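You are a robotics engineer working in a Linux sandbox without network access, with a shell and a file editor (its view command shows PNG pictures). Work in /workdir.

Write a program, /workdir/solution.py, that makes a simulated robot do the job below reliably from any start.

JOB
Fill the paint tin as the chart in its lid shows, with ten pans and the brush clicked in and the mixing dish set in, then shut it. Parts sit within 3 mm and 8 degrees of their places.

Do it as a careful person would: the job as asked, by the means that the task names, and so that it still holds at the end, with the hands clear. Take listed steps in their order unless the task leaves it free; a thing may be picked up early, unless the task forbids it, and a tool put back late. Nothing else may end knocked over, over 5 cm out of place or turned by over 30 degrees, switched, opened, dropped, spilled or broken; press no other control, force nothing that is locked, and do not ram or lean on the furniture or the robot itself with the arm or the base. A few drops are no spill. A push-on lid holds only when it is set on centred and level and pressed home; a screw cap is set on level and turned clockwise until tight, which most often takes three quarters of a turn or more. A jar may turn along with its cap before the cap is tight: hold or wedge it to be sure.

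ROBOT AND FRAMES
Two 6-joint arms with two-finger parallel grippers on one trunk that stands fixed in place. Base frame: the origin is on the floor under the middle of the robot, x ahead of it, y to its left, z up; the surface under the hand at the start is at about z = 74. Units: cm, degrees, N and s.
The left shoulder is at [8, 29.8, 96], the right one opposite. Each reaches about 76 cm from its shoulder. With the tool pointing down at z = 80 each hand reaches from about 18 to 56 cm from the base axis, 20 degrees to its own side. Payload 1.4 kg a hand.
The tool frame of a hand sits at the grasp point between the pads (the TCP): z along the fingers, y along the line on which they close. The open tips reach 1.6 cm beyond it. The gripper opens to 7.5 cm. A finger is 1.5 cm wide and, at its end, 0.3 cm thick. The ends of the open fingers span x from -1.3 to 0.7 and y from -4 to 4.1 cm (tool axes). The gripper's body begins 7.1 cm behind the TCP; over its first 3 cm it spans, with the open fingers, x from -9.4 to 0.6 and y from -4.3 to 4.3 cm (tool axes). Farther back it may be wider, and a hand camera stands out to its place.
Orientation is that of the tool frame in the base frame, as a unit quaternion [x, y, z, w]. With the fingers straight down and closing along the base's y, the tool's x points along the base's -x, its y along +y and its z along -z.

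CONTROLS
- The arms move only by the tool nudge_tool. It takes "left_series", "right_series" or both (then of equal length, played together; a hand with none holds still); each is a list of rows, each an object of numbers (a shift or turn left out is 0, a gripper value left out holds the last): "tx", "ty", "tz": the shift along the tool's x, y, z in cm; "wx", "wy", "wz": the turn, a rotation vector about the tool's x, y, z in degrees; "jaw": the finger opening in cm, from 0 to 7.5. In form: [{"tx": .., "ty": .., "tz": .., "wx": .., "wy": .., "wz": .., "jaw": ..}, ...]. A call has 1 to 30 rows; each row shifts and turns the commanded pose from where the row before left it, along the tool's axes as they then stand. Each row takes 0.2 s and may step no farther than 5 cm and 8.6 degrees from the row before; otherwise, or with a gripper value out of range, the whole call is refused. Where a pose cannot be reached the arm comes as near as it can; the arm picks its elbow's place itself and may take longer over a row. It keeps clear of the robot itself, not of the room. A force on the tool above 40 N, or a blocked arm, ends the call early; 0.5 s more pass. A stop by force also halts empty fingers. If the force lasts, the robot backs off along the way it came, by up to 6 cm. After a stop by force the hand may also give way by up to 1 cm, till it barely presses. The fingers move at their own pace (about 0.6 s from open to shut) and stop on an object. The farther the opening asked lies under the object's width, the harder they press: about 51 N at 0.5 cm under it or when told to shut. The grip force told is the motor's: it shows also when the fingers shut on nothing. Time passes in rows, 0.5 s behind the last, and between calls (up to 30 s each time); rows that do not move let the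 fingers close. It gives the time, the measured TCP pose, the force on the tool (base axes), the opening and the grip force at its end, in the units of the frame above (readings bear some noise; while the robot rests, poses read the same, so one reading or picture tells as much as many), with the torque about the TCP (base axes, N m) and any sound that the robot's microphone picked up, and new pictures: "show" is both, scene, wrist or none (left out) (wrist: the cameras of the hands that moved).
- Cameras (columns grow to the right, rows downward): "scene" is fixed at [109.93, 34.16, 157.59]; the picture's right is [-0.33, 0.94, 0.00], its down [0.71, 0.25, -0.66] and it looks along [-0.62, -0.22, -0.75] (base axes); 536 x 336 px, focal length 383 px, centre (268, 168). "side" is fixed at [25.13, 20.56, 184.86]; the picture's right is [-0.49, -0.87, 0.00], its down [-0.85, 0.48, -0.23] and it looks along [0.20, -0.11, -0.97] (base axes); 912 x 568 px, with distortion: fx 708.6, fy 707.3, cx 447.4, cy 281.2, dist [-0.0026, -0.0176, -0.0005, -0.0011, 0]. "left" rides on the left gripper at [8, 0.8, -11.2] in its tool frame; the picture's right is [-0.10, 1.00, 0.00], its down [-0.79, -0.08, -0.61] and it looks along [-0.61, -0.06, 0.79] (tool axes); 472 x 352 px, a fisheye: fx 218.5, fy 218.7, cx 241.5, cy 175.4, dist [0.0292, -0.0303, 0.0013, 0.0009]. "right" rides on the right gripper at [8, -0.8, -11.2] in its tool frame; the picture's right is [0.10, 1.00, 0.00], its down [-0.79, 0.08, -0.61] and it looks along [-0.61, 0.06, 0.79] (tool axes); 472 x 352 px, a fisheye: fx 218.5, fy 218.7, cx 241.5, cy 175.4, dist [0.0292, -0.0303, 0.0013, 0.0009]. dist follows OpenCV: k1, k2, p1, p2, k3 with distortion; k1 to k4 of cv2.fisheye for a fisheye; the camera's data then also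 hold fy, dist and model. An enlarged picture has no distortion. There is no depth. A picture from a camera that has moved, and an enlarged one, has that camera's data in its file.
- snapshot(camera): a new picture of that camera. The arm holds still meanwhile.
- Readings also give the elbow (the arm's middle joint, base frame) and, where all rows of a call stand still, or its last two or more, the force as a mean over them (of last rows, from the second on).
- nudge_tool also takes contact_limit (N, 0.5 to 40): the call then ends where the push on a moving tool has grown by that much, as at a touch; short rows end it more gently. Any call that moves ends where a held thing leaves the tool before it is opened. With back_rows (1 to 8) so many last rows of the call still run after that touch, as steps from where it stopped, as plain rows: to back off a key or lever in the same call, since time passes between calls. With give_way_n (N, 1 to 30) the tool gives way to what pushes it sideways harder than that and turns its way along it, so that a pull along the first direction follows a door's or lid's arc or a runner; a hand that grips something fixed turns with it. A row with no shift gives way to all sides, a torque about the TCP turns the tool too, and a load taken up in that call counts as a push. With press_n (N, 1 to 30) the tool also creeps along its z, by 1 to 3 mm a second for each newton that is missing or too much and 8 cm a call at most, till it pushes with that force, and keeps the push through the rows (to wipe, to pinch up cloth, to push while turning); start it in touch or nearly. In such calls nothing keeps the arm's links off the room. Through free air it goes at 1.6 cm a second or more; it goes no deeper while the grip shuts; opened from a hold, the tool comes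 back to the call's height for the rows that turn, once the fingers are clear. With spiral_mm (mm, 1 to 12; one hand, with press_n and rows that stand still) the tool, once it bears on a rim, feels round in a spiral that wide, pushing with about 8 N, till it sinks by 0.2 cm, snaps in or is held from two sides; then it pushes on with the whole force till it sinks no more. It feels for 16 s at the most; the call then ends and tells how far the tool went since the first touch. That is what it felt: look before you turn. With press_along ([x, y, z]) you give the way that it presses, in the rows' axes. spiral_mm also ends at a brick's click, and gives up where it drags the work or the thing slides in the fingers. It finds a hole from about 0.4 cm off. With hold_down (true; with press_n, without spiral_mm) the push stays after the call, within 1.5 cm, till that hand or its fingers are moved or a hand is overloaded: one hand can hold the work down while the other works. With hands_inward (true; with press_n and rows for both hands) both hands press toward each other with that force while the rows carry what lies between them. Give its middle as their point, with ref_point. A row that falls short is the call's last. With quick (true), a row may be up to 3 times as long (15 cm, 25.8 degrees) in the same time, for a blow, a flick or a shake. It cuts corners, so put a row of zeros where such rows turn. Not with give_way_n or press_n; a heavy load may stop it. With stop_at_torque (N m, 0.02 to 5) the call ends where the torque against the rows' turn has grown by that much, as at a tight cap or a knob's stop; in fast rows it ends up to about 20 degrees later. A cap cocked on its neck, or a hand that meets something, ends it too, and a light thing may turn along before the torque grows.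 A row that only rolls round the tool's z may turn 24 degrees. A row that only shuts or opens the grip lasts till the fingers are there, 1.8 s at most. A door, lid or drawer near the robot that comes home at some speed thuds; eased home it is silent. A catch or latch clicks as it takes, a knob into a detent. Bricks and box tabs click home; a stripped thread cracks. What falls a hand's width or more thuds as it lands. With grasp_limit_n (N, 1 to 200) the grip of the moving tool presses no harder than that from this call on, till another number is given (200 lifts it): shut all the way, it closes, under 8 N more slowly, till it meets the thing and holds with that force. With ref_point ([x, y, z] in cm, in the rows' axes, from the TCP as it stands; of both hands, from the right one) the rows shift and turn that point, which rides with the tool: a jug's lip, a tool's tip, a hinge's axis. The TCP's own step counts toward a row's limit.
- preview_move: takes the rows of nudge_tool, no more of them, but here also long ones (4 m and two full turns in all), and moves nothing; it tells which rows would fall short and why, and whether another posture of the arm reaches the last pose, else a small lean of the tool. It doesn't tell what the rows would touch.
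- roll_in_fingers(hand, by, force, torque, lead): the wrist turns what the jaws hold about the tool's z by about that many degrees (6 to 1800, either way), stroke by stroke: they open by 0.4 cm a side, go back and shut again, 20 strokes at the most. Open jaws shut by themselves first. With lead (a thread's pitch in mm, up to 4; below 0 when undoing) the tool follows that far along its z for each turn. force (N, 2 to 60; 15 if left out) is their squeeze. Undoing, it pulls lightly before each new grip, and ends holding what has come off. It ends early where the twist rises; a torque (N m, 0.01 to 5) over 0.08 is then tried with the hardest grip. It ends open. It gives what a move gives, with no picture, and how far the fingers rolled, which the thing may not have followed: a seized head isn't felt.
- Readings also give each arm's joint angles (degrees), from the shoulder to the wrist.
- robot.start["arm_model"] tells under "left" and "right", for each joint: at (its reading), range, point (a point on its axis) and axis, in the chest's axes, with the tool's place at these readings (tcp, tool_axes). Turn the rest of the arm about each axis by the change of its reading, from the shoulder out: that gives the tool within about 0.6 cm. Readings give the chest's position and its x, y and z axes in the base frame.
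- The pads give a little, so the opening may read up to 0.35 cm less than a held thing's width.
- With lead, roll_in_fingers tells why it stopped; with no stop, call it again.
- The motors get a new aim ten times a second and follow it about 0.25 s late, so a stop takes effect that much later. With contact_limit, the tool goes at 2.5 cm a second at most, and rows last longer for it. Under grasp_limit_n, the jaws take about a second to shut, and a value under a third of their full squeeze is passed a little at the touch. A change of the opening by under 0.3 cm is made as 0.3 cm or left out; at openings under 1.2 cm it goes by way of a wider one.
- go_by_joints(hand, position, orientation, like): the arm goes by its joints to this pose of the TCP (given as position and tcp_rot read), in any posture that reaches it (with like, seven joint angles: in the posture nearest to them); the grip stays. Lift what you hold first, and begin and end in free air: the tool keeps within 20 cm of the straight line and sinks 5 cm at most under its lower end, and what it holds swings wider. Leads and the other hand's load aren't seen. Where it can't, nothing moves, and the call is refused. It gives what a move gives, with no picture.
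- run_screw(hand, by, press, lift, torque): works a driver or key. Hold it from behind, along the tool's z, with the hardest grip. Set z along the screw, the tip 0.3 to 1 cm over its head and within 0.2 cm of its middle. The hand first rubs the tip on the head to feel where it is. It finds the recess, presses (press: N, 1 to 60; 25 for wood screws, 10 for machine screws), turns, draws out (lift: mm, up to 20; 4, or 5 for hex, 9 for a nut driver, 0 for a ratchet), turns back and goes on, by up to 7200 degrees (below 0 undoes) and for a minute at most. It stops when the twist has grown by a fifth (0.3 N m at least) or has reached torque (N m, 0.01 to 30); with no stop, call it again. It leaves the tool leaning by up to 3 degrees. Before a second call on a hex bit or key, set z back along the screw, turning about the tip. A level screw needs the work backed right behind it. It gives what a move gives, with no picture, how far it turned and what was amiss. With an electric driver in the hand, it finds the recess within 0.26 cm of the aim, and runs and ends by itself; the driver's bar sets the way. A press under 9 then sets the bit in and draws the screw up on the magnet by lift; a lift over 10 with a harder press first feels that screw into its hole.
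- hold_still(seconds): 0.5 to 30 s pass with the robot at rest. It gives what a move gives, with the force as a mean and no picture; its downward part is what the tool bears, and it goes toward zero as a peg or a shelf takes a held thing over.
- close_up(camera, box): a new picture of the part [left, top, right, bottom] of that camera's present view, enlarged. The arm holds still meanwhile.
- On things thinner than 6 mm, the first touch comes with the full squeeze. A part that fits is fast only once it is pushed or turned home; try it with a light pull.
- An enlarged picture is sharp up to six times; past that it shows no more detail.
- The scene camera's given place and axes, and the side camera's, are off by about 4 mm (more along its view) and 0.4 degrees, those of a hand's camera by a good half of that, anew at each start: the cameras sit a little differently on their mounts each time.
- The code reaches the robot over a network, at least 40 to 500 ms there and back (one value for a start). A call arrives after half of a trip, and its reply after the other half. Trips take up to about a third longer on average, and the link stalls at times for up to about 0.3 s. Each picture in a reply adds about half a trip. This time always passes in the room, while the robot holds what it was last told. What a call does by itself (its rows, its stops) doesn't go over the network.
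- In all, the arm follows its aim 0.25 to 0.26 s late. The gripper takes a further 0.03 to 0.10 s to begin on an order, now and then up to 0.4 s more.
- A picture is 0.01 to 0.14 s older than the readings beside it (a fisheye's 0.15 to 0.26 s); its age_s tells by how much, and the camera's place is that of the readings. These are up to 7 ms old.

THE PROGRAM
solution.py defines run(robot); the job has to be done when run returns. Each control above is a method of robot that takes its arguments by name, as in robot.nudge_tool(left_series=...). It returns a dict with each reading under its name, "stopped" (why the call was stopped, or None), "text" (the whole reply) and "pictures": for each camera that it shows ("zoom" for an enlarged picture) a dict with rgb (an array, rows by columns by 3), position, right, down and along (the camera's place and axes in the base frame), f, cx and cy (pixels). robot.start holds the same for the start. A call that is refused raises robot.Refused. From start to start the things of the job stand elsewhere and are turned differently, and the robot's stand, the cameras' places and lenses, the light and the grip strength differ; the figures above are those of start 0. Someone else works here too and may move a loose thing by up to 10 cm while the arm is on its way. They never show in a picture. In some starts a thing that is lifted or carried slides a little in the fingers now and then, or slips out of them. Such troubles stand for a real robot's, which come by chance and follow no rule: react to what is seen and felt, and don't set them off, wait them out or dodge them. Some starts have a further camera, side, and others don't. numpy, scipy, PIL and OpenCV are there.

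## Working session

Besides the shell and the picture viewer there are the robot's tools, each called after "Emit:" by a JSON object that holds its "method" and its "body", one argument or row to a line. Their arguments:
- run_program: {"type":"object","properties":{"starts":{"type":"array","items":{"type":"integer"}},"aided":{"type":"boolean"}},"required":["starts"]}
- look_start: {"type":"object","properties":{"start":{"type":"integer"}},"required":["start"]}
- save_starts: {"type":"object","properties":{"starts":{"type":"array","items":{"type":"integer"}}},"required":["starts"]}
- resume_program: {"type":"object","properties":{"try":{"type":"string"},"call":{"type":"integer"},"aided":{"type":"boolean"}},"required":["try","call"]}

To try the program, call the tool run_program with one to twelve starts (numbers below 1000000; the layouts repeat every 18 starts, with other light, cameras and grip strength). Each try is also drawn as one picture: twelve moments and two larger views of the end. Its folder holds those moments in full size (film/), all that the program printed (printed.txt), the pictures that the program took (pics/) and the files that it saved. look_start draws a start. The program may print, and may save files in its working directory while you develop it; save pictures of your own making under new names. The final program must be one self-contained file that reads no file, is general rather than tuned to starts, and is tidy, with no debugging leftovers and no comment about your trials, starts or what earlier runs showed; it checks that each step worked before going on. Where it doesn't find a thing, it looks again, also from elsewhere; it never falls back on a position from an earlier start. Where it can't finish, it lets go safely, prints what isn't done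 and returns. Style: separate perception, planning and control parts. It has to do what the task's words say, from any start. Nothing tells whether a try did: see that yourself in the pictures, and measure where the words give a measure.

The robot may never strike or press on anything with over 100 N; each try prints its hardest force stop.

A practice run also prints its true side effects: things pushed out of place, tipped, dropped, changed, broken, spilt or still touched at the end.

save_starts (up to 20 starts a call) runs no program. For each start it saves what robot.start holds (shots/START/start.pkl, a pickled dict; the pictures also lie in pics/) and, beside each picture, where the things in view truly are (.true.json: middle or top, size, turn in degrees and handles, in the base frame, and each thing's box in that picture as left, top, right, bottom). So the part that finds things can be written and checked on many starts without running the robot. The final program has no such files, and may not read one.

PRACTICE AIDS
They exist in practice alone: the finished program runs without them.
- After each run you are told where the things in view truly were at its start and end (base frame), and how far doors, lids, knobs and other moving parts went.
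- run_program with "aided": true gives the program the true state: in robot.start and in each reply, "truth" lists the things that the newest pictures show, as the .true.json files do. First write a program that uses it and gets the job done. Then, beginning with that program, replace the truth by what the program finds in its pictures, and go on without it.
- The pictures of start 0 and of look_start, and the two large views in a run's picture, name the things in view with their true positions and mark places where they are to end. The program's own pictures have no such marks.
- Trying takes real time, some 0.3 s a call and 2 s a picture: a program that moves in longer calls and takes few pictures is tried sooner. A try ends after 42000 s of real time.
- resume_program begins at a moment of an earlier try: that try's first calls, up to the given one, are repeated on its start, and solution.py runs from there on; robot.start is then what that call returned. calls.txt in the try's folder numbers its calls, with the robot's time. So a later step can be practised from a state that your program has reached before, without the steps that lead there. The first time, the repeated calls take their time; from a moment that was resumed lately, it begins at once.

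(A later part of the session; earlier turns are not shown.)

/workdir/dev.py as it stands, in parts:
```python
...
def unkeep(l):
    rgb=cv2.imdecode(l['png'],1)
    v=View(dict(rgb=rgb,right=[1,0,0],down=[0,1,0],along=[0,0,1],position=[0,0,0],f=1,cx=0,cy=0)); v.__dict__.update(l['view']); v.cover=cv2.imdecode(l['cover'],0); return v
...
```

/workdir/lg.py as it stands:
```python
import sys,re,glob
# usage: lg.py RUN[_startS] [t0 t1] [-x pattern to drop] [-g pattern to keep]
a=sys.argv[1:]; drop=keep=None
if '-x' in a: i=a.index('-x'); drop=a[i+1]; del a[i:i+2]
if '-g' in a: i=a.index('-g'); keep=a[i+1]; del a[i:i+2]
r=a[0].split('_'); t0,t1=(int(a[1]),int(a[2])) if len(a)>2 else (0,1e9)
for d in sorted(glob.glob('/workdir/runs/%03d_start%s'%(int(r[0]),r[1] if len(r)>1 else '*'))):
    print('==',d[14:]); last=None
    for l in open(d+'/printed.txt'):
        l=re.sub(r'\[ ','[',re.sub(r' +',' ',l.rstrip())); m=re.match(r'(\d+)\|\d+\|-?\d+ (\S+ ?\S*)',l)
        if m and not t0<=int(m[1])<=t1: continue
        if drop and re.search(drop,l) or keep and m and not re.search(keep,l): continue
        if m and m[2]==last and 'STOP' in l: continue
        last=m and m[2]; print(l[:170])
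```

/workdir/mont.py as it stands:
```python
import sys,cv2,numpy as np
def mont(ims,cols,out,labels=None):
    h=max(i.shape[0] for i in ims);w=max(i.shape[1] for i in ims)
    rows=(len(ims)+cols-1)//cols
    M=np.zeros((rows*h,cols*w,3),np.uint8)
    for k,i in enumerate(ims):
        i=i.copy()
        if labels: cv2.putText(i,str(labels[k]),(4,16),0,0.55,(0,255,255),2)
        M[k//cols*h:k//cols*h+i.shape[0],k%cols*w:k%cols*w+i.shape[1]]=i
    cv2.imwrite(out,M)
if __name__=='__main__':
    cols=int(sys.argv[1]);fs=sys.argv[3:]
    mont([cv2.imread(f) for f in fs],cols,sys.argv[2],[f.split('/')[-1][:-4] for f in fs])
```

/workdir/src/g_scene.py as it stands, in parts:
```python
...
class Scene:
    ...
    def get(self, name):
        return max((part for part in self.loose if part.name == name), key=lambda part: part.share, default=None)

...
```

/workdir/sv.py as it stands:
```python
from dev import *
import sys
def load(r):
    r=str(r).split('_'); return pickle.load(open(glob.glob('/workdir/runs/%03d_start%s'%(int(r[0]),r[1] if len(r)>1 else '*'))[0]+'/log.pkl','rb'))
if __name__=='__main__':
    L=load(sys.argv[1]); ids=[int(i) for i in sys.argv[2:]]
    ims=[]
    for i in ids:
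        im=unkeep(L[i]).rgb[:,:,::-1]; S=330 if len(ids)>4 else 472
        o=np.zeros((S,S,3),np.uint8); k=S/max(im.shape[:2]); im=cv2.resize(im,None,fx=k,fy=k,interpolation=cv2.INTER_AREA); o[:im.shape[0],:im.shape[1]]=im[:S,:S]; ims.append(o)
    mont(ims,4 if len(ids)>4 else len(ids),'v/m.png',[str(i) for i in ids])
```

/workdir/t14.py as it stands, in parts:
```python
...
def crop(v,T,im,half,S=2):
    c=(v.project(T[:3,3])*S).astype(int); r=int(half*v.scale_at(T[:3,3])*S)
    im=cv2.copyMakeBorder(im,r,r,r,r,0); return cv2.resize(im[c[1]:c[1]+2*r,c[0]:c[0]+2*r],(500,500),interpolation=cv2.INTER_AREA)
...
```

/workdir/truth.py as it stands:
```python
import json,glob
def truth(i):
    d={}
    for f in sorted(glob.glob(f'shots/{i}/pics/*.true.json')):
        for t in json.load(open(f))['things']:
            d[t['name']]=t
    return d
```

Emit:
{"method": "run_program", "body": {
  "starts": [0,8,15],
  "aided": true
}}

```text
start 0: the program ran to its end; ended at 2059 s after 1214 calls; force stops 0; side effects: none; picture: runs/029_start0/film.png
truly, at the start (base frame, cm): paint tin middle [43.9, 14.4, 75.4], turned 58.0 degrees; mixing dish middle [66.7, 15.8, 75.3], turned 33.0 degrees; yellow paint pan middle [64.1, 32.8, 75.3], turned -132.0 degrees; orange paint pan middle [58.9, -4.4, 75.3], turned -87.0 degrees; red paint pan middle [46.6, 38.3, 75.3], turned 85.0 degrees; pink paint pan middle [42.0, -15.2, 75.3], turned -122.0 degrees; purple paint pan middle [51.5, 34.2, 75.3], turned 50.0 degrees; blue paint pan middle [49.7, -8.4, 75.3], turned 43.0 degrees; teal paint pan middle [53.6, -26.2, 75.3], turned 0.0 degrees; green paint pan middle [69.0, 25.7, 75.3], turned -161.0 degrees; brown paint pan middle [66.6, 1.7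, 75.3], turned -122.0 degrees; black paint pan middle [50.1, 48.4, 75.3], turned 55.0 degrees; pocket brush middle [64.2, 45.2, 75.8], turned -90.0 degrees; paint tin lid middle [33.9, 20.7, 75.4], turned to 180.0 degrees (shut 0.0, open 180.0); white paint pan middle [48.6, -19.8, 75.3], turned -91.0 degrees; grey paint pan middle [56.1, 33.3, 75.3], turned -80.0 degrees
truly, at the end (base frame, cm): paint tin middle [44.2, 14.6, 75.4], turned 58.0 degrees; mixing dish middle [47.2, 19.6, 75.7], turned 58.0 degrees; yellow paint pan middle [38.3, 10.2, 75.7], turned -121.0 degrees; orange paint pan middle [39.5, 12.1, 75.7], turned -120.0 degrees; red paint pan middle [40.6, 14.0, 75.7], turned -122.0 degrees; pink paint pan middle [41.8, 15.8, 75.7], turned -122.0 degrees; purple paint pan middle [43.0, 17.7, 75.7], turned 58.0 degrees; blue paint pan middle [42.9, 7.4, 75.7], turned 58.0 degrees; teal paint pan middle [44.1, 9.2, 75.7], turned 58.0 degrees; green paint pan middle [45.2, 11.1, 75.7], turned -122.0 degrees; brown paint pan middle [46.4, 13.0, 75.7], turned 58.0 degrees; black paint pan middle [47.5, 14.9, 75.7], turned 58.0 degrees; pocket brush middle [63.1, 20.4, 75.2], turned -131.0 degrees; paint tin lid middle [34.2, 20.8, 75.4], turned to 180.0 degrees (shut 0.0, open 180.0); grey paint pan middle [56.2, 33.3, 75.3], turned -80.0 degrees; brush rest middle [60.3, 45.8, 75.4], turned -86.0 degrees
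truly, parts that move: paint tin lid turns from 0 (shut) to 180 (open) degrees: 180 at the start, 176.2 to 180 on the way, 180 at the end
2 -0.96 -0.68 -2.44 -2.95])
1889|1119|344 take (0.74 9.50 [-0.55 -0.03 -1.04  0.5  -4.3  -1.84])
1889|1120|345 take (0.79 10.45 [ 0.11 -0.02 -1.48  0.76 -3.64 -1.32])
1893|1122|345 PART brush 7 brush [62.21 20.91 74.01]
1895|1125|346 hover brush ((brush 0.79)) [ -0.43   0.59   1.33 -15.87  -0.24   0.86]
1895|1125|346 plan 7.42 25 -8 0.90 True
1899|1128|347 hover brush ((brush 0.66)) [0.34 0.57 0.67 3.71 0.09 1.64]
1899|1128|347 plan 9.43 25 -8 0.90 True
1902|1130|348 take (0.74 2.64 [ 0.32  0.56  0.09 -2.26  0.4  -0.21])
1921|1138|349 take (0.55 2.41 [ 0.12  0.02  0.26 -0.51  0.16 -0.11])
1924|1140|350 take (0.70 1.36 [-0.12 -0.26  0.14  0.55 -2.37  1.43])
1926|1141|350 gripped 0.00
1931|1144|350 PART brush 8 brush [61.74 20.32 76.13]
1933|1147|351 hover brush () [-0.25 -1.29 -0.83 -3.3   0.    0.72]
1933|1147|351 plan 11.20 25 -8 0.90 True
1937|1149|352 take (0.66 8.60 [-0.11  0.04 -1.1  -1.29  1.67 -1.1 ])
1955|1157|353 take (0.63 7.51 [-0.02 -0.2  -0.96  0.57 -2.12  0.48])
1974|1165|354 take (0.61 2.56 [-0.7  -0.11  0.02  0.1   1.22 -1.31])
1992|1173|355 take (0.55 6.75 [ 0.05  0.05 -0.93 -0.06 -2.22  0.12])
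1996|1175|355 PART brush 9 brush [62.76 21.04 75.21]
1999|1178|356 hover brush ((brush 0.62)) [-0.31  0.29 -0.02 -0.8  -0.01 -2.77]
1999|1178|356 plan 11.52 25 -8 0.90 True
2002|1180|357 take (0.60 7.10 [ 0.72  0.14 -1.3  -0.14  0.6   0.45])
2021|1188|358 take (0.70 18.44 [-0.87 -0.9  -1.92  1.67 -6.98  0.45])
2021|1189|359 take (0.80 17.12 [ -0.54  -0.9   -1.9    1.36 -15.18   0.07])
2025|1191|359 PART brush 10 brush [62.79 20.62 75.2 ]
2028|1194|360 hover brush ((brush 0.83)) [ 0.12  0.1   0.86 -0.89 -0.    1.42]
2028|1194|360 plan 14.21 -3 -28 0.90 True
2032|1196|361 take (0.78 5.52 [ 0.38  0.75  0.37 -0.95 -3.87 -2.  ])
2032|1197|362 take (0.76 5.57 [ 0.38  0.76  0.37 -0.95 -3.76 -2.03])
2032|1198|363 take (0.76 5.58 [ 0.38  0.77  0.37 -0.95 -3.75 -2.04])
2037|1200|363 PART brush 11 brush [62.64 20.64 76.06]
2040|1203|364 hover brush () [-0.08  0.69 -0.03  4.72  0.   -0.75]
2040|1203|364 plan 14.49 4 -24 0.90 True
2045|1206|365 hover brush ((brush 0.70)) [ 0.14 -0.37  0.55  2.04 -0.09 -2.91]
2045|1206|365 plan 15.73 18 -16 0.90 True
2048|1208|366 take (0.82 21.91 [ 1.18  0.08 -3.29 -0.52 -5.89  0.34])
2048|1209|367 take (0.82 21.36 [ 1.16  0.07 -3.2  -0.54 -6.76  0.28])
2048|1210|368 take (0.83 20.94 [ 1.14  0.07 -3.14 -0.57 -7.09  0.22])
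2053|1212|368 FILLED (brush is not in its place)
Not done: brush is not in its place; the lid is left open.

start 8: the program ran to its end; ended at 3348 s after 2697 calls; force stops 2, the hardest at 40 N; side effects: none; picture: runs/029_start8/film.png
truly, at the start (base frame, cm): paint tin middle [47.2, 9.3, 75.6], turned 94.0 degrees; mixing dish middle [71.5, 24.3, 75.3], turned 48.0 degrees; yellow paint pan middle [54.5, 23.8, 75.3], turned 27.0 degrees; orange paint pan middle [71.5, -10.5, 75.3], turned 134.0 degrees; red paint pan middle [56.8, 37.0, 75.3], turned 145.0 degrees; pink paint pan middle [48.1, -15.5, 75.3], turned 79.0 degrees; purple paint pan middle [51.6, 39.5, 75.3], turned 9.0 degrees; blue paint pan middle [49.4, -25.8, 75.3], turned 110.0 degrees; teal paint pan middle [58.1, -23.7, 75.3], turned -142.0 degrees; green paint pan middle [44.8, 35.9, 74.9], turned 164.0 degrees; brown paint pan middle [65.1, -26.2, 75.3], turned -118.0 degrees; black paint pan middle [64.1, 33.3, 75.3], turned -163.0 degrees; pocket brush middle [69.2, 35.2, 75.8], turned -90.0 degrees; paint tin lid middle [35.5, 8.5, 74.7], turned to 178.7 degrees (shut 0.0, open 180.0); white paint pan middle [53.6, -29.8, 75.3], turned -91.0 degrees; grey paint pan middle [61.1, 23.3, 75.3], turned -80.0 degrees
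truly, at the end (base frame, cm): paint tin middle [47.3, 9.1, 75.5], turned 94.0 degrees; mixing dish middle [46.8, 14.9, 75.8], turned -86.0 degrees; yellow paint pan middle [45.0, 2.2, 75.6], turned -86.0 degrees; orange paint pan middle [44.9, 4.4, 75.6], turned 94.0 degrees; red paint pan middle [44.7, 6.6, 75.6], turned -86.0 degrees; pink paint pan middle [44.6, 8.8, 75.6], turned 94.0 degrees; purple paint pan middle [44.4, 10.9, 75.6], turned -86.0 degrees; blue paint pan middle [50.4, 2.5, 76.0], turned -86.0 degrees; teal paint pan middle [50.2, 4.7, 76.0], turned -87.0 degrees; green paint pan middle [50.1, 6.9, 76.0], turned -86.0 degrees; brown paint pan middle [49.9, 9.1, 76.0], turned -86.0 degrees; black paint pan middle [49.8, 11.3, 76.0], turned 94.0 degrees; pocket brush middle [47.4, 7.0, 75.9], turned 94.0 degrees; white paint pan middle [53.6, -29.7, 75.3], turned -91.0 degrees; paint tin lid middle [35.5, 8.3, 74.7], turned to 180.0 degrees (shut 0.0, open 180.0)
truly, parts that move: paint tin lid turns from 0 (shut) to 180 (open) degrees: 178.7 at the start, 173.1 to 180 on the way, 180 at the end
 0.74) (teal 0.71))
3295|2657|1298 spot [54.75  7.19 75.2 ] 2.21 ((brush 0.61) (brown 0.93) (green 0.81) (black 0.79) (teal 0.76) (blue 0.73))
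3295|2658|1299 spot [42.15 10.49 75.2 ] 2.16 ((dish 0.98) (brush 0.68) (red 0.91) (pink 0.90) (purple 0.86) (brown 0.83) (green 0.80) (black 0.78) (orange 0.78) (teal 0.78) (yellow 0.77) (blue 0.63) (blank 0.73))
3295|2659|1300 spot [39.75  5.39 75.2 ] 2.08 ((brush 0.83) (red 0.65) (pink 0.64) (teal 0.63))
3295|2659|1300 PART brush 10 brush [49.87  4.75 74.39]
3308|2662|1301 hover brush ((blue 1.00) (brown 0.94) (black 0.94) (green 0.92) (teal 0.85) (pink 0.83) (yellow 0.83) (red 0.76) (orange 0.73)) None
3315|2665|1302 see tin (1.00 327 [-0.83  0.52  0.51  0.53  0.77 -0.19] [-0.1])
3315|2667|1304 spot [56.48 -2.11 75.2 ] 7.21 ((blue 0.86) (teal 0.81) (green 0.79))
3315|2669|1306 spot [56.17 -1.52 75.2 ] 7.48 ((blue 0.86) (teal 0.81) (green 0.80))
3315|2670|1307 spot [54.67 15.88 75.2 ] 6.57 ((dish 0.97) (blank 0.87))
3315|2671|1308 spot [47.47 -0.92 75.2 ] 3.42 ((pink 0.96) (yellow 0.92) (orange 0.85) (red 0.85) (blue 0.83) (teal 0.77))
3315|2672|1309 spot [39.37 11.38 75.2 ] 3.14 ((dish 0.97) (brush 0.65) (pink 0.97) (purple 0.96) (red 0.88) (yellow 0.87) (orange 0.85) (brown 0.85) (black 0.83))
3315|2673|1310 spot [46.57  8.98 75.2 ] 2.49 ((dish 0.98) (brush 0.66) (pink 0.97) (purple 0.96) (red 0.89) (yellow 0.88) (black 0.88) (brown 0.86) (orange 0.79))
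3315|2674|1311 spot [53.17  4.18 75.2 ] 2.45 ((brush 0.65) (red 0.91) (black 0.90) (blue 0.85) (brown 0.82) (teal 0.81) (green 0.80))
3315|2675|1312 spot [39.07 -0.32 75.2 ] 2.13 ((yellow 0.82))
3315|2676|1313 spot [46.87  4.18 75.2 ] 2.13 ((brush 0.61) (purple 0.94) (pink 0.93) (yellow 0.91) (orange 0.83) (brown 0.83) (red 0.82) (green 0.77) (teal 0.73))
3315|2677|1314 spot [39.07  4.18 75.2 ] 2.11 ((brush 0.92) (pink 0.99) (red 0.91) (orange 0.86) (yellow 0.82))
3315|2677|1314 PART brush 11 brush [50.32  4.33 73.71]
3334|2682|1315 hover brush ((yellow 0.79) (orange 0.62)) None
3339|2685|1316 see tin (0.98 333 [ 2.75  1.33 -0.02  4.23 -4.22 -0.57] [0.25])
3339|2687|1318 spot [44.05 -8.82 75.2 ] 11.57 ((teal 0.75) (blue 0.69))
3339|2689|1320 spot [53.94  2.88 75.2 ] 6.40 ((teal 0.85) (blue 0.79))
3339|2690|1321 spot [45.54  3.48 75.2 ] 2.70 ((brush 0.84) (orange 0.87) (green 0.82) (teal 0.81) (red 0.80) (blue 0.77) (yellow 0.75) (pink 0.71) (purple 0.69))
3339|2690|1321 FILLED (brush is not in its place)
Not done: brush is not in its place; the lid is left open.

start 15: the program ran to its end; ended at 1923 s after 1104 calls; force stops 0; side effects: none; picture: runs/029_start15/film.png
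truly, at the start (base frame, cm): paint tin middle [48.5, 7.0, 75.4], turned -90.0 degrees; mixing dish middle [47.9, 28.5, 75.3], turned -20.0 degrees; yellow paint pan middle [58.3, 32.2, 75.3], turned -65.0 degrees; orange paint pan middle [60.2, -28.6, 75.3], turned 61.0 degrees; red paint pan middle [50.8, 40.7, 75.3], turned -82.0 degrees; pink paint pan middle [37.7, 1.1, 74.5], turned 38.0 degrees; purple paint pan middle [42.5, 42.1, 75.3], turned 52.0 degrees; blue paint pan middle [47.2, -29.5, 75.3], turned 112.0 degrees; teal paint pan middle [68.3, -10.6, 75.3], turned -88.0 degrees; green paint pan middle [41.4, 32.6, 75.3], turned -110.0 degrees; brown paint pan middle [61.6, -3.9, 75.3], turned 114.0 degrees; black paint pan middle [55.5, 41.1, 75.3], turned 46.0 degrees; pocket brush middle [64.2, 40.2, 75.8], turned -90.0 degrees; white paint pan middle [48.6, -24.8, 75.3], turned -91.0 degrees
truly, at the end (base frame, cm): paint tin middle [48.4, 7.1, 75.4], turned -90.0 degrees; mixing dish middle [48.4, 1.3, 75.7], turned 90.0 degrees; yellow paint pan middle [51.1, 13.9, 75.7], turned 90.0 degrees; orange paint pan middle [51.1, 11.7, 75.7], turned 90.0 degrees; red paint pan middle [51.1, 9.5, 75.7], turned 90.0 degrees; pink paint pan middle [51.1, 7.3, 75.7], turned 90.0 degrees; purple paint pan middle [51.2, 5.1, 75.7], turned -90.0 degrees; blue paint pan middle [45.7, 13.9, 75.7], turned -90.0 degrees; teal paint pan middle [45.7, 11.7, 75.7], turned -90.0 degrees; green paint pan middle [45.7, 9.5, 75.7], turned 90.0 degrees; brown paint pan middle [45.7, 7.3, 75.7], turned 90.0 degrees; black paint pan middle [45.8, 5.1, 75.7], turned -90.0 degrees; pocket brush middle [72.2, 44.2, 75.6], turned -92.0 degrees; white paint pan middle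 [48.7, -24.7, 75.3], turned -91.0 degrees; grey paint pan middle [56.3, 28.3, 75.3], turned -80.0 degrees
truly, parts that move: paint tin lid turns from 0 (shut) to 180 (open) degrees: 180 at the start, 180 to 180 on the way, 180 at the end
0.8  45.42 75.2 ] 2.71 ((brush 0.77))
1848|1058|340 PART brush 9 brush [71.28 44.17 75.72]
1856|1061|341 hover brush () [-2.14  0.63 -2.76 -1.67 -0.    3.18]
1856|1061|341 plan inf -18 -32 0.90 True
1860|1062|341 STOP nudge_tool None (left hand out of reach, approached as far as the arm can: row 11 (row 11: the arm is stretched; short by 0.1 cm and 3.0 degrees))
1861|1064|342 hover brush ((brush 0.57)) [-0.95 -0.57  0.77 -6.27  0.1   7.83]
1861|1064|342 plan inf -18 -32 0.90 True
1867|1065|342 STOP nudge_tool None (left hand out of reach, approached as far as the arm can: row 18 (row 18: the arm is stretched; short by 3.3 cm and 6.0 degrees))
1868|1067|343 hover brush ((brush 0.60)) [ 1.21 -1.39  0.22 -0.3   0.1  -2.35]
1868|1067|343 plan inf -18 -32 0.90 True
1871|1068|343 STOP nudge_tool None (left hand out of reach, approached as far as the arm can: row 1 (row 1: the arm is stretched; short by 2.9 cm and 6.0 degrees))
1872|1070|344 hover brush () [ 0.    0.05 -1.21 -2.81  0.    2.72]
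1872|1070|344 plan inf -18 -32 0.90 True
1878|1074|346 PART brush 10 brush [72.97 45.01 72.86]
1884|1077|347 hover brush () [-1.06 -0.3  -0.49  2.61  0.   -3.13]
1884|1077|347 plan inf -18 -32 0.90 True
1888|1078|347 STOP nudge_tool None (left hand out of reach, approached as far as the arm can: row 6 (row 6: the arm is stretched; short by 3.4 cm and 6.0 degrees))
1889|1080|348 hover brush ((brush 0.56)) [ 0.13 -0.37  0.25 -0.49  0.05  0.19]
1889|1080|348 plan inf -18 -32 0.90 True
1891|1081|348 STOP nudge_tool None (left hand out of reach, approached as far as the arm can: row 2 (row 2: the arm is stretched; short by 3.4 cm and 3.0 degrees))
1893|1083|349 hover brush ((brush 0.77)) [-0.79  0.51 -0.01  6.79  0.   -4.8 ]
1893|1083|349 plan inf -18 -32 0.90 True
1895|1084|349 STOP nudge_tool None (left hand out of reach, approached as far as the arm can: row 2 (row 2: the arm is stretched; short by 2.8 cm and 3.0 degrees))
1896|1086|350 hover brush ((brush 0.71)) [ 0.01  0.52 -0.01 -2.12  0.    1.78]
1896|1086|350 plan inf -18 -32 0.90 True
1901|1090|352 PART brush 11 brush [74.64 44.83 72.65]
1907|1093|353 hover brush () None
1914|1097|355 spot [82.39 36.82 75.2 ] 2.86 ()
1914|1098|356 spot [81.79 56.02 75.2 ] 2.71 ()
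1914|1099|357 spot [86.59 37.12 75.2 ] 2.65 ()
1914|1100|358 spot [61.99 51.82 75.2 ] 2.60 ()
1914|1101|359 spot [80.59 45.52 75.2 ] 2.55 ((brush 0.71))
1914|1102|360 FILLED (brush is not in its place)
Not done: brush is not in its place; the lid is left open.
```

```bash
cd /workdir; python3 lg.py 29 -g 'PART|DONE|MISSING' | awk '/PART brush [1-9]/{next}{print}' | cut -c1-60 | sed 's/|[0-9]*|[0-9]* / /' | grep -v 'PART [a-z]* 0' | paste - - - - | cut -c1-220; grep -n 'PART brush 0' runs/029_*/printed.txt
```

```text
== 029_start0	31 MISSING () ([0.99 -0.15 -0. ] 68.45)	123 DONE yellow True True	168 PART orange 1 orange [50.21 2.65 75.27]
262 DONE orange True True	311 DONE red True True	373 DONE pink True True	441 DONE purple True True
457 PART blue 1 blue [49.15 -8.53 75.1 ]	544 DONE blue True True	583 DONE teal True True	640 DONE green True True
689 PART brown 1 brown [56.4 25.28 75.2 ]	734 DONE brown True True	784 DONE black True True	850 PART dish 1 dish [56.7 12.53 75.07]
899 DONE dish True False	Not done: brush is not in its place; the lid is left open.	== 029_start15	52 MISSING () ([0.99 0.13 0. ] 70.45)
117 DONE purple True True	163 DONE pink True True	239 DONE red True True	301 PART orange 1 orange [52.99 -7.87 75.7 ]
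349 DONE orange True True	402 DONE yellow True True	462 DONE black True True	513 PART brown 1 brown [52.73 -6.84 75.85]
578 DONE brown True True	648 DONE green True True	719 PART teal 1 teal [53.12 -7.45 75.79]	882 DONE teal True True
954 DONE blue True True	1036 PART dish 1 dish [49.08 37.13 75.35]	1084 DONE dish True False	Not done: brush is not in its place; the lid is left open.
== 029_start8	55 MISSING () ([1. 0.03 0. ] 79.08)	175 DONE yellow True True	224 PART orange 1 orange [55.74 -14.6 75.31]
274 DONE orange True True	467 PART red 1 red [56.86 30.57 75.49]	524 DONE red True True	574 PART pink 1 pink [55.35 -15.21 75.59]
677 DONE pink True True	752 DONE purple True True	890 DONE blue True True	934 PART teal 1 teal [57.8 -15.3 75.28]
979 PART teal 2 teal [57.9 -14.96 75.31]	1020 PART teal 3 teal [60.36 -12.61 75.43]	1056 PART teal 4 teal [60.58 -12.49 76.49]	1118 PART teal 5 teal [60.48 -12.44 75.33]
1153 PART teal 6 teal [60.34 -12.71 75.41]	1191 PART teal 7 teal [60.26 -12.69 75.33]	1230 PART teal 8 teal [60.19 -12.61 75.4 ]	1280 PART teal 9 teal [60.18 -12.55 75.55]
1322 PART teal 10 teal [60.43 -12.58 75.56]	1367 PART teal 11 teal [60.2 -12.74 75.44]	1468 PART green 1 green [51.35 24.55 74.79]	1554 DONE green True True
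1602 PART brown 1 brown [60.32 -19.56 75.01]	1653 PART brown 2 brown [60.5 -20.02 75.19]	1756 DONE brown True True	1771 PART black 1 black [65.58 34.19 76.97]
1853 DONE black False True	1917 PART dish 1 dish [72.2 22.18 76.79]	1962 PART dish 2 dish [56.59 34. 75.62]	2031 DONE dish True False
2243 DONE brush True False	2869 DONE teal False True	Not done: brush is not in its place; the lid is left open.	
runs/029_start0/printed.txt:374:899|607|195 PART brush 0 brush [63.34 43.3  76.71]
runs/029_start0/printed.txt:535:1649|995|302 PART brush 0 brush [61.08 24.74 73.04]
runs/029_start15/printed.txt:422:1084|688|239 PART brush 0 brush [62.48 40.12 76.53]
runs/029_start15/printed.txt:488:1506|889|293 PART brush 0 brush [68.54 43.66 76.23]
runs/029_start8/printed.txt:762:2031|1416|437 PART brush 0 brush [73.04 36.11 75.64]
runs/029_start8/printed.txt:1331:2869|2230|995 PART brush 0 brush [49.19  4.45 74.42]
```

View /workdir/runs/029_start8/film.png

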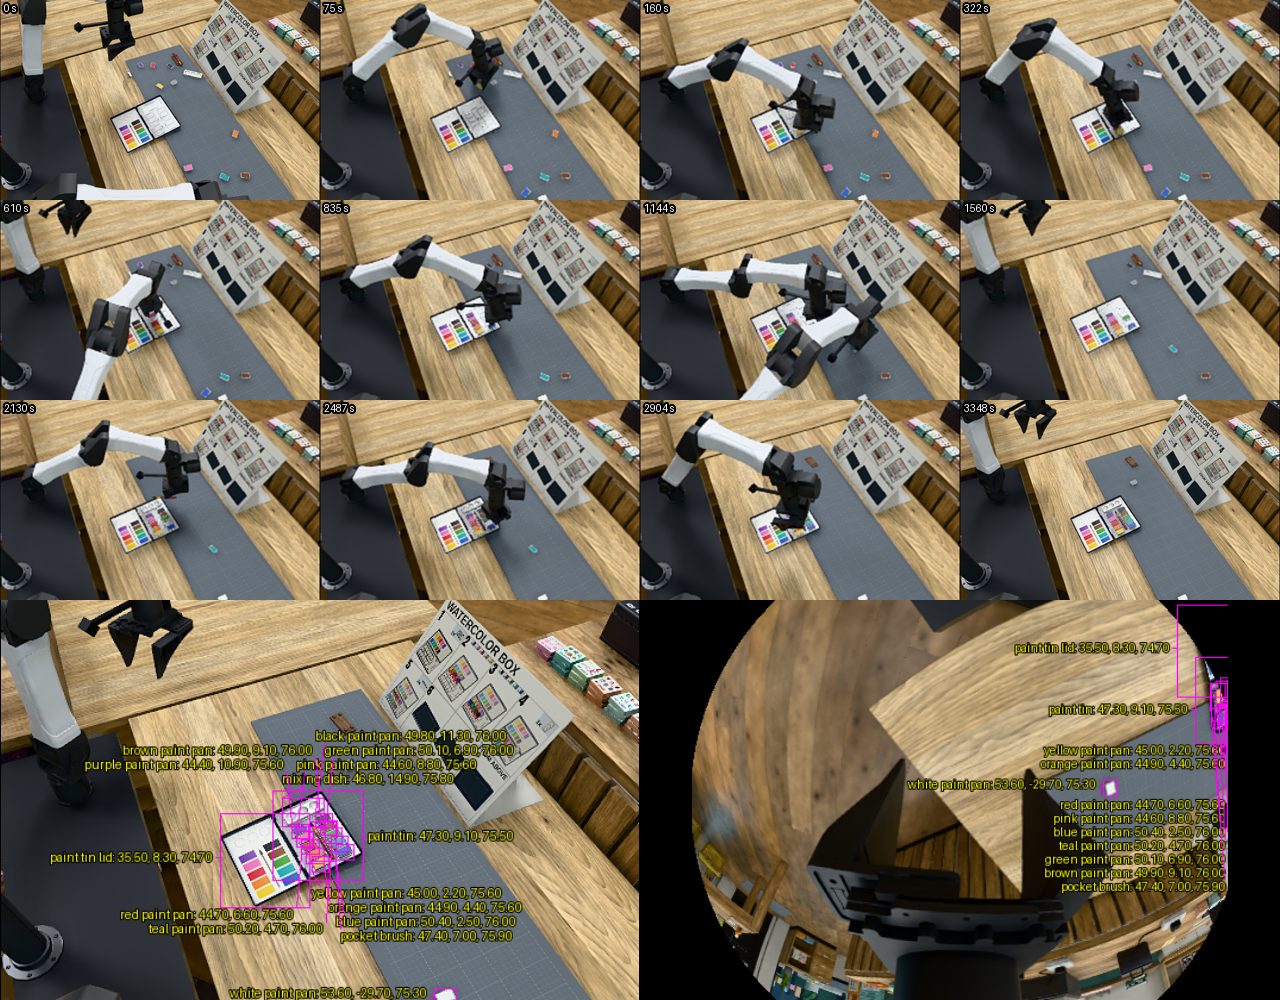

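```bash
cd /workdir; python3 lg.py 29_0 899 1120 -x 'spot' | cut -c1-130 | head -48; python3 lg.py 29_8 2031 2290 -x 'spot|line up' | cut -c1-130 | head -70
```

```text
== 029_start0
899|606|194 see tin (0.89 181 [0.01 -0.09 -0.11 1.04 -0.04 -0.07] [-0.19])
899|607|195 seated dish (0.90 [0.06 -0.06 0.01 -0.34 -0.31 -0.32])
899|607|195 DONE dish True False
899|607|195 PART brush 0 brush [63.34 43.3 76.71]
905|610|196 hover brush ((brush 0.72)) [-1. -2.06 -1.21 9.79 -0.06 -1.71]
905|610|196 plan 5.40 -18 16 0.90 True
908|612|197 take (0.92 17.35 [0.38 0.77 -1.92 -0.51 1.22 -1.3 ])
926|620|198 take (0.73 5.54 [0.32 0.07 -0.6 -0.17 -1.47 0.19])
945|628|199 take (0.74 4.45 [0.2 0.22 -0.45 -0.45 0.14 -0.1 ])
949|630|199 PART brush 1 brush [64.43 45.33 75.53]
956|633|200 hover brush () [-0.06 -0.69 -1.25 2.31 0. -2.22]
956|633|200 plan 6.42 25 -20 0.90 True
961|635|201 take (0.78 19.97 [-0.45 -1.39 -2.05 1.54 0.79 -0.18])
979|643|202 take (0.76 10.98 [-0.33 -1.85 -0.65 2.26 -1.05 1.08])
997|651|203 take (0.48 12.91 [-0.39 -1.42 -1.07 2.19 -1.23 1.16])
1001|653|203 PART brush 2 brush [64.53 45.81 74.19]
1009|656|204 hover brush ((brush 0.93)) [3.97 1.96 0.6 -7.44 0.88 10.32]
1009|656|204 plan 1.98 4 12 0.90 True
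1011|659|205 hover brush ((brush 0.96)) [-0.26 0.31 -0.19 6.17 -0.04 -1.57]
1011|659|205 plan 2.02 4 12 0.90 True
1015|661|206 take (0.83 6.80 [-0.48 -0.24 -0.85 1.95 -1.52 0.11])
1033|669|207 take (0.74 4.60 [-0.19 0.22 -0.51 -0.39 -3.79 -0.43])
1051|677|208 take (0.73 5.82 [-0.18 0.2 -0.66 -0.82 3.17 -0.96])
1055|679|208 PART brush 3 brush [60.65 44.15 74.95]
1063|682|209 hover brush ((brush 0.68)) [0.89 -0.63 1.67 -14.48 -0.1 -0.27]
1063|682|209 plan 1.55 11 -8 0.90 True
1066|684|210 take (0.69 2.37 [0.38 0.43 0.16 -1.58 -5.19 -0.78])
1084|692|211 take (0.61 1.95 [0.29 0.01 0.18 0.22 3.9 0.8 ])
1100|699|212 take (0.71 1.39 [-0.11 -0.25 0.23 0.6 -4.84 2.12])
1102|700|212 gripped 0.72
1119|706|213 see tin (0.97 328 [-0.62 -0.7 0. -0.81 1.45 0.13] [0.47])
Not done: brush is not in its place; the lid is left open.
== 029_start8
2031|1415|436 see tin (0.96 214 [-0.18 -0.29 0.23 0.24 0.15 -0.19] [-0.44])
2031|1416|437 seated dish (0.96 [0.04 -0.05 -0.04 -0.13 -0.84 0.41])
2031|1416|437 DONE dish True False
2031|1416|437 PART brush 0 brush [73.04 36.11 75.64]
2037|1418|437 STOP go_by_joints stopped (left hand): the force on the tool passed its limit at 40 N (the readings are from after t
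2037|1419|438 hover brush () None
2043|1424|441 PART brush 1 brush [73.66 36.64 75.55]
2049|1427|442 hover brush ((brush 0.77)) [1.83 -1.08 -0.01 -8.36 -0.14 4.98]
2049|1427|442 plan 12.87 11 -32 0.90 True
2053|1429|443 take (0.67 9.31 [-0.95 -1.76 0.9 0.53 2.89 -1.16])
2064|1434|444 take None
2068|1436|444 PART brush 2 brush [71.88 37.81 75.53]
2070|1439|445 hover brush ((brush 0.65)) [2.32 0.47 0.44 0.87 -1.16 8.98]
2070|1439|445 plan 11.66 -3 -28 0.90 True
2074|1441|446 take (0.71 7.49 [-0.9 -1.4 0.51 0.27 1.7 -0.19])
2085|1446|447 take None
2089|1448|447 PART brush 3 brush [69.59 37.19 75.89]
2092|1451|448 hover brush ((brush 0.62)) [2.78 1. 1.12 6.87 0.02 -2.85]
2092|1451|448 plan 8.37 11 -20 0.90 True
2095|1454|449 hover brush () None
2101|1459|452 PART brush 4 brush [69.47 35.88 75.59]
2108|1462|453 hover brush ((brush 0.69)) [2.64 -0.67 0.96 -3.19 -0.02 2.23]
2108|1462|453 plan 7.61 4 -20 0.90 True
2112|1464|454 take (0.65 3.36 [0.04 0.37 -0.57 -1.35 -0.63 -0.41])
2117|1467|455 take (0.62 0.57 [0.09 0.01 -0.08 -0.07 -0.46 0.25])
2119|1468|455 gripped 0.76
2134|1474|456 see tin (1.00 354 [-0.86 0.46 -0.15 -0.07 1.34 -0.1 ] [0.57])
2137|1476|457 held (0.74 [0.04 -0.07 -0.02 -2.44 -0. 2.23])
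2137|1477|458 see tin (0.99 309 [0.22 0.11 -0.12 -0.14 0.18 0.38] [1.08])
2140|1479|459 held (0.71 [-0. -0.07 0.02 -3.24 -0. 0.93])
2140|1480|460 see tin (1.00 318 [0.06 0.04 -0.06 0.33 -0.1 -0.03] [0.68])
2142|1482|461 see tin (1.00 318 [0.07 0.15 -0.01 0.07 -0.05 -0.06] [0.6])
2142|1482|461 sunk 0.07 0.07 [-3.8 0.7 2.5] ()
2144|1483|461 press 6 [-4. 3.3 7.1] ()
2146|1484|461 press 11 [-2.5 0.9 13.3] ()
2147|1485|461 press 16 [-4.2 2.6 18. ] ()
2149|1486|461 press 21 [-3.3 0.9 23.4] ()
2150|1487|461 press 26 [-3.9 -0.2 27.8] ()
2156|1492|462 see tin (1.00 343 [-0.25 -0.53 0.47 -1.09 0.07 0.01] [1.73])
2156|1493|463 seated brush (0.64 [-0.24 0.43 0. 0.81 0. -0.49])
2161|1496|464 see tin (0.99 254 [0.24 -0.11 -0.52 0.85 -0.55 0.01] [0.83])
2163|1498|465 see tin (0.96 221 [0.16 0.36 -0.11 -0.12 0.14 -0.11] [1.1])
2163|1498|465 poke 0.30
2166|1500|466 see tin (0.96 216 [-0.05 -0.08 -0.02 0.01 0. 0.04] [1.03])
2166|1500|466 poke 0.36
2169|1502|467 see tin (0.96 214 [0.01 0.05 -0.01 -0.05 0.04 -0.01] [1.11])
2169|1502|467 poke 0.15
2174|1505|467 press 6 [-1. 0.4 7.4] ()
2176|1506|467 press 11 [-2.1 0.7 11.6] ()
2177|1507|467 press 16 [-5.7 3.6 16.7] ()
2179|1508|467 press 21 [-6.2 1.9 21.9] ()
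2180|1509|467 press 26 [-2.7 1.5 27.1] ()
2182|1510|467 press 31 [-2.4 0.2 30.2] ()
2183|1511|467 STOP nudge_tool stopped in row 4 (left hand): the arm was blocked (hand on something outside); the commanded pose is
2189|1516|468 see tin (0.97 323 [-0.41 -0.37 0.62 0.25 0.35 -0.51] [0.07])
2191|1518|469 see tin (0.97 254 [0.25 0.33 -0.64 0.59 -0.3 0.53] [0.19])
2191|1518|469 poke 0.45
2194|1520|470 see tin (0.97 255 [-0. 0.01 -0.03 -0.07 -0. -0.08] [0.22])
2194|1520|470 poke 0.32
2197|1522|471 see tin (0.96 247 [0.02 0.04 0. 0.07 -0.01 0.04] [0.24])
2197|1522|471 poke 0.14
2204|1526|471 press 6 [-6.2 4.3 5.7] ()
2206|1527|471 press 11 [2.9 -2.8 12.9] ()
2207|1528|471 press 16 [-1.7 0.2 17.3] ()
2209|1529|471 press 21 [-4.6 3.6 22.2] ()
2210|1530|471 press 26 [-3.6 0.5 27.1] ()
2212|1531|471 STOP nudge_tool stopped in row 4 (left hand): the arm was blocked (hand on something outside); the commanded pose is
2218|1536|472 see tin (0.97 284 [0.07 -0.4 0.5 -0.36 -0.02 0.11] [-0.06])
2220|1538|473 see tin (0.99 250 [0.14 0.25 -0.39 0.18 -0.23 -0.1 ] [0.03])
```

```bash
cd /workdir; python3 sv.py 29_8 438 442 443 454 455 457 459 461 463 464 467 471
```

```text
(no output)
```

View /workdir/v/m.png

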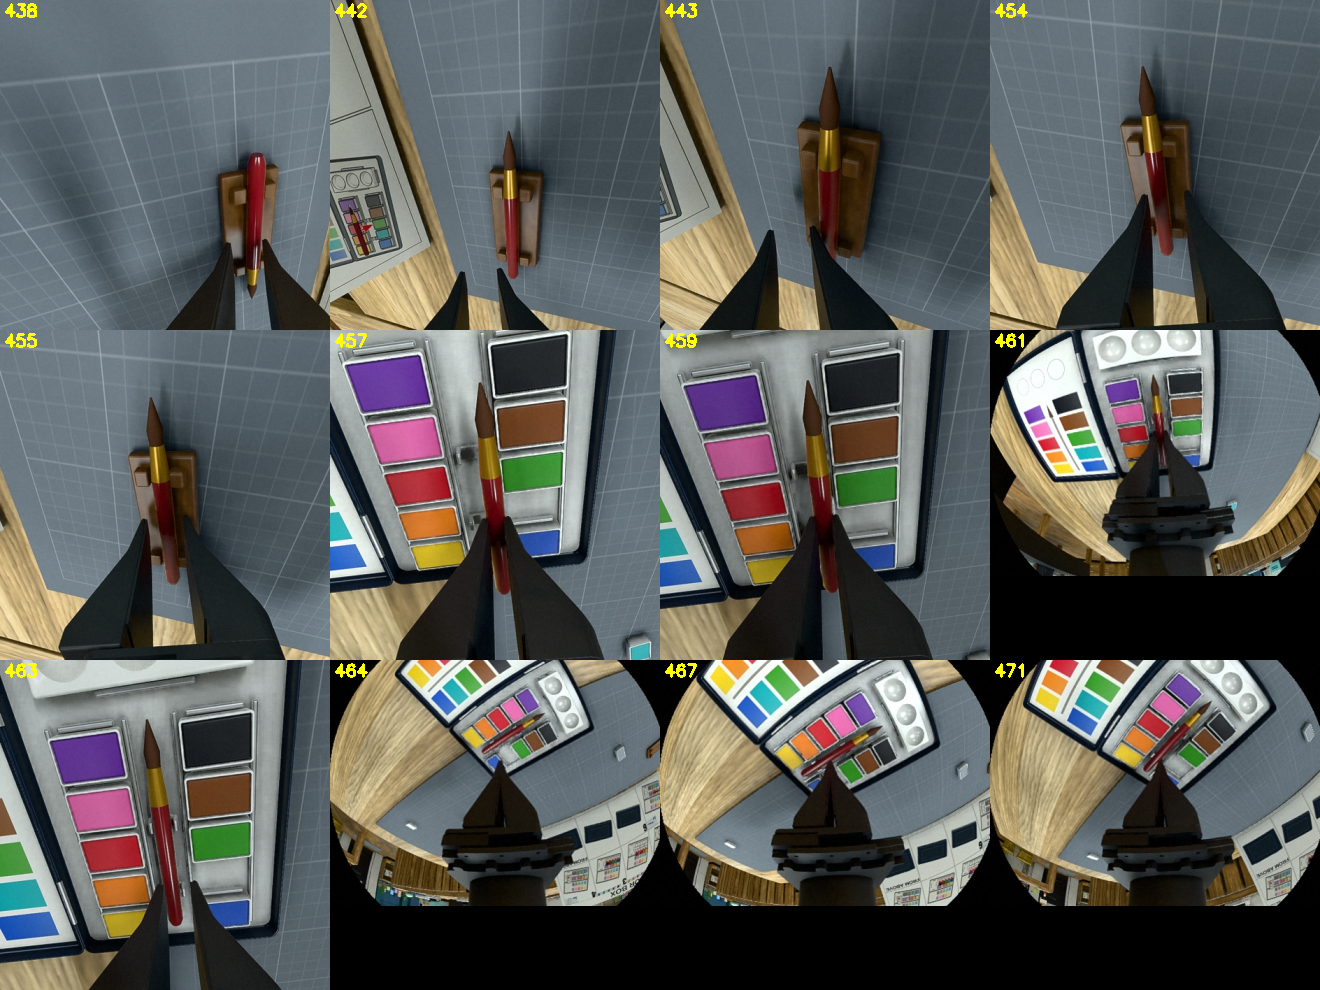

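```bash
cd /workdir; python3 lg.py 29 0 60 -g 'brush' | cut -c1-120; python3 lg.py 29_0 1120 1420 -x 'spot|line up|see tin' | cut -c1-130 | head -40
```

```text
== 029_start0
23|25|8 spot [64.6 40.82 75.2 ] 8.33 ((brush 0.67) (blank 0.85))
Not done: brush is not in its place; the lid is left open.
== 029_start15
31|31|12 spot [62.69 43.41 75.2 ] 6.55 ((brush 0.66) (black 1.00) (blank 0.87))
Not done: brush is not in its place; the lid is left open.
== 029_start8
23|25|8 spot [69.14 34.91 75.2 ] 5.37 ((brush 0.71) (red 0.99) (black 0.97))
Not done: brush is not in its place; the lid is left open.
== 029_start0
1122|708|214 held (0.71 [0.13 -0.26 -0.14 -5.09 0. 0.45])
1130|713|216 held (0.61 [-0.05 -0.26 -0.19 -3.98 0.08 1.15])
1133|716|218 held (0.62 [-0.03 -0.15 -0.12 -2.73 -0. 0.88])
1139|720|220 held (0.63 [-0.05 -0.17 -0.13 -3.94 0. 0.29])
1142|723|222 sunk 0.17 0.51 [-3.5 2.2 4. ] ()
1148|727|223 held (0.71 [-0.04 -0.06 -0.02 -3.11 0.01 0.21])
1152|730|225 held (0.72 [0. 0. -0. -0.09 0.01 -0.21])
1154|733|227 sunk 0.43 1.01 [-3.7 2. 6.8] ()
1161|737|228 held (0.78 [-0.03 0.16 0.04 -8.07 0.02 0.33])
1164|740|230 held (0.74 [-0.02 -0.02 0.19 -5.24 -0.01 -0.17])
1167|743|232 sunk 0.38 1.19 [-3.6 1.9 8.2] ()
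1173|747|233 held (0.65 [0.01 0.19 0.45 -3.7 -0.07 -1.05])
1189|755|235 held (0.62 [0.06 0.17 0.36 4.34 -0. -1.1 ])
1193|758|237 held (0.66 [-0.02 0.03 -0.11 1.21 -0. -0.19])
1196|761|239 held (0.68 [-0.01 0. 0.05 -1.69 -0. -0.02])
1204|766|241 held (0.69 [-0.06 0.06 -0.42 3.95 -0. -0.27])
1208|769|243 held (0.68 [-0.01 -0. 0. 0.77 -0. -0.4 ])
1211|772|245 sunk 0.36 1.17 [-4.5 1.3 12.1] ()
1217|776|246 held (0.66 [0.02 0. 0.09 2.54 -0. -0.4 ])
1219|779|248 sunk 0.34 1.24 [-6.2 2.6 11.3] ()
1226|783|249 held (0.65 [-0. 0.02 0.07 2.04 -0. -0.61])
1232|787|251 held (0.68 [0.03 -0.04 0.17 -1.97 0.03 0.42])
1234|790|253 sunk 0.34 1.36 [-5.7 2.5 11.2] ()
1241|794|254 held (0.68 [0.02 -0.01 0.06 -1.64 -0. 0.13])
1249|799|256 held (0.68 [-0. 0.01 -0.01 -2.42 -0. 0.22])
1252|802|258 sunk 0.38 1.51 [-5.1 1.2 12. ] ()
1304|831|266 set down [59.01 22.25 76.91] [-4.3 1. 3.3]
1309|835|266 PART brush 4 brush [59.01 22.25 76.91]
1317|838|267 hover brush () [-0.61 0.2 -2.26 3.31 -0. 2.99]
1317|838|267 plan 0.54 -3 4 0.90 True
1320|840|268 take (0.96 11.75 [-0.57 0.3 -1.42 -0.36 3.85 0.58])
1338|848|269 take (0.91 5.33 [0.12 0.31 -0.61 -0.71 0.09 -0.1 ])
1357|856|270 take (0.97 4.44 [0. 0.42 -0.51 -0.95 -0.79 0.32])
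1360|858|270 PART brush 5 brush [59.43 21.76 74.65]
1368|861|271 hover brush ((brush 0.83)) [0.64 -0.24 1.34 0.19 0.14 0.65]
1368|861|271 plan 0.94 11 -8 0.90 True
1371|863|272 take (0.69 4.04 [-0.02 0.32 0.46 -1.38 0.4 -1.48])
1385|869|273 take (0.67 13.90 [1.25 -0.02 -1.96 0.18 -5.96 0.67])
1403|877|274 take (0.71 8.47 [-0.39 0.28 -1.01 0.9 -0.34 -0.46])
```

```bash
cd /workdir; cat > crop.py <<'E'
from dev import *
from sv import load
import sys
# crop.py RUN_start:idx[:cx,cy,half] ...  -> enlarged crops
ims=[]; cache={}
for a in sys.argv[1:]:
    p=a.split(':'); L=cache.get(p[0]) or cache.setdefault(p[0],load(p[0])); im=unkeep(L[int(p[1])]).rgb[:,:,::-1]
    if len(p)>2:
        x,y,h=map(int,p[2].split(',')); im=im[max(y-h,0):y+h,max(x-h,0):x+h]
    k=440/max(im.shape[:2]); im=cv2.resize(im,None,fx=k,fy=k,interpolation=cv2.INTER_CUBIC); o=np.zeros((440,440,3),np.uint8); o[:im.shape[0],:im.shape[1]]=im[:440,:440]
    ims.append((255*(o/255)**0.75).astype(np.uint8))
mont(ims,3,'v/m.png',sys.argv[1:])
E
python3 crop.py 29_0:8 29_15:12 29_8:8 29_0:197 29_0:212 29_0:214
```

```text
(no output)
```

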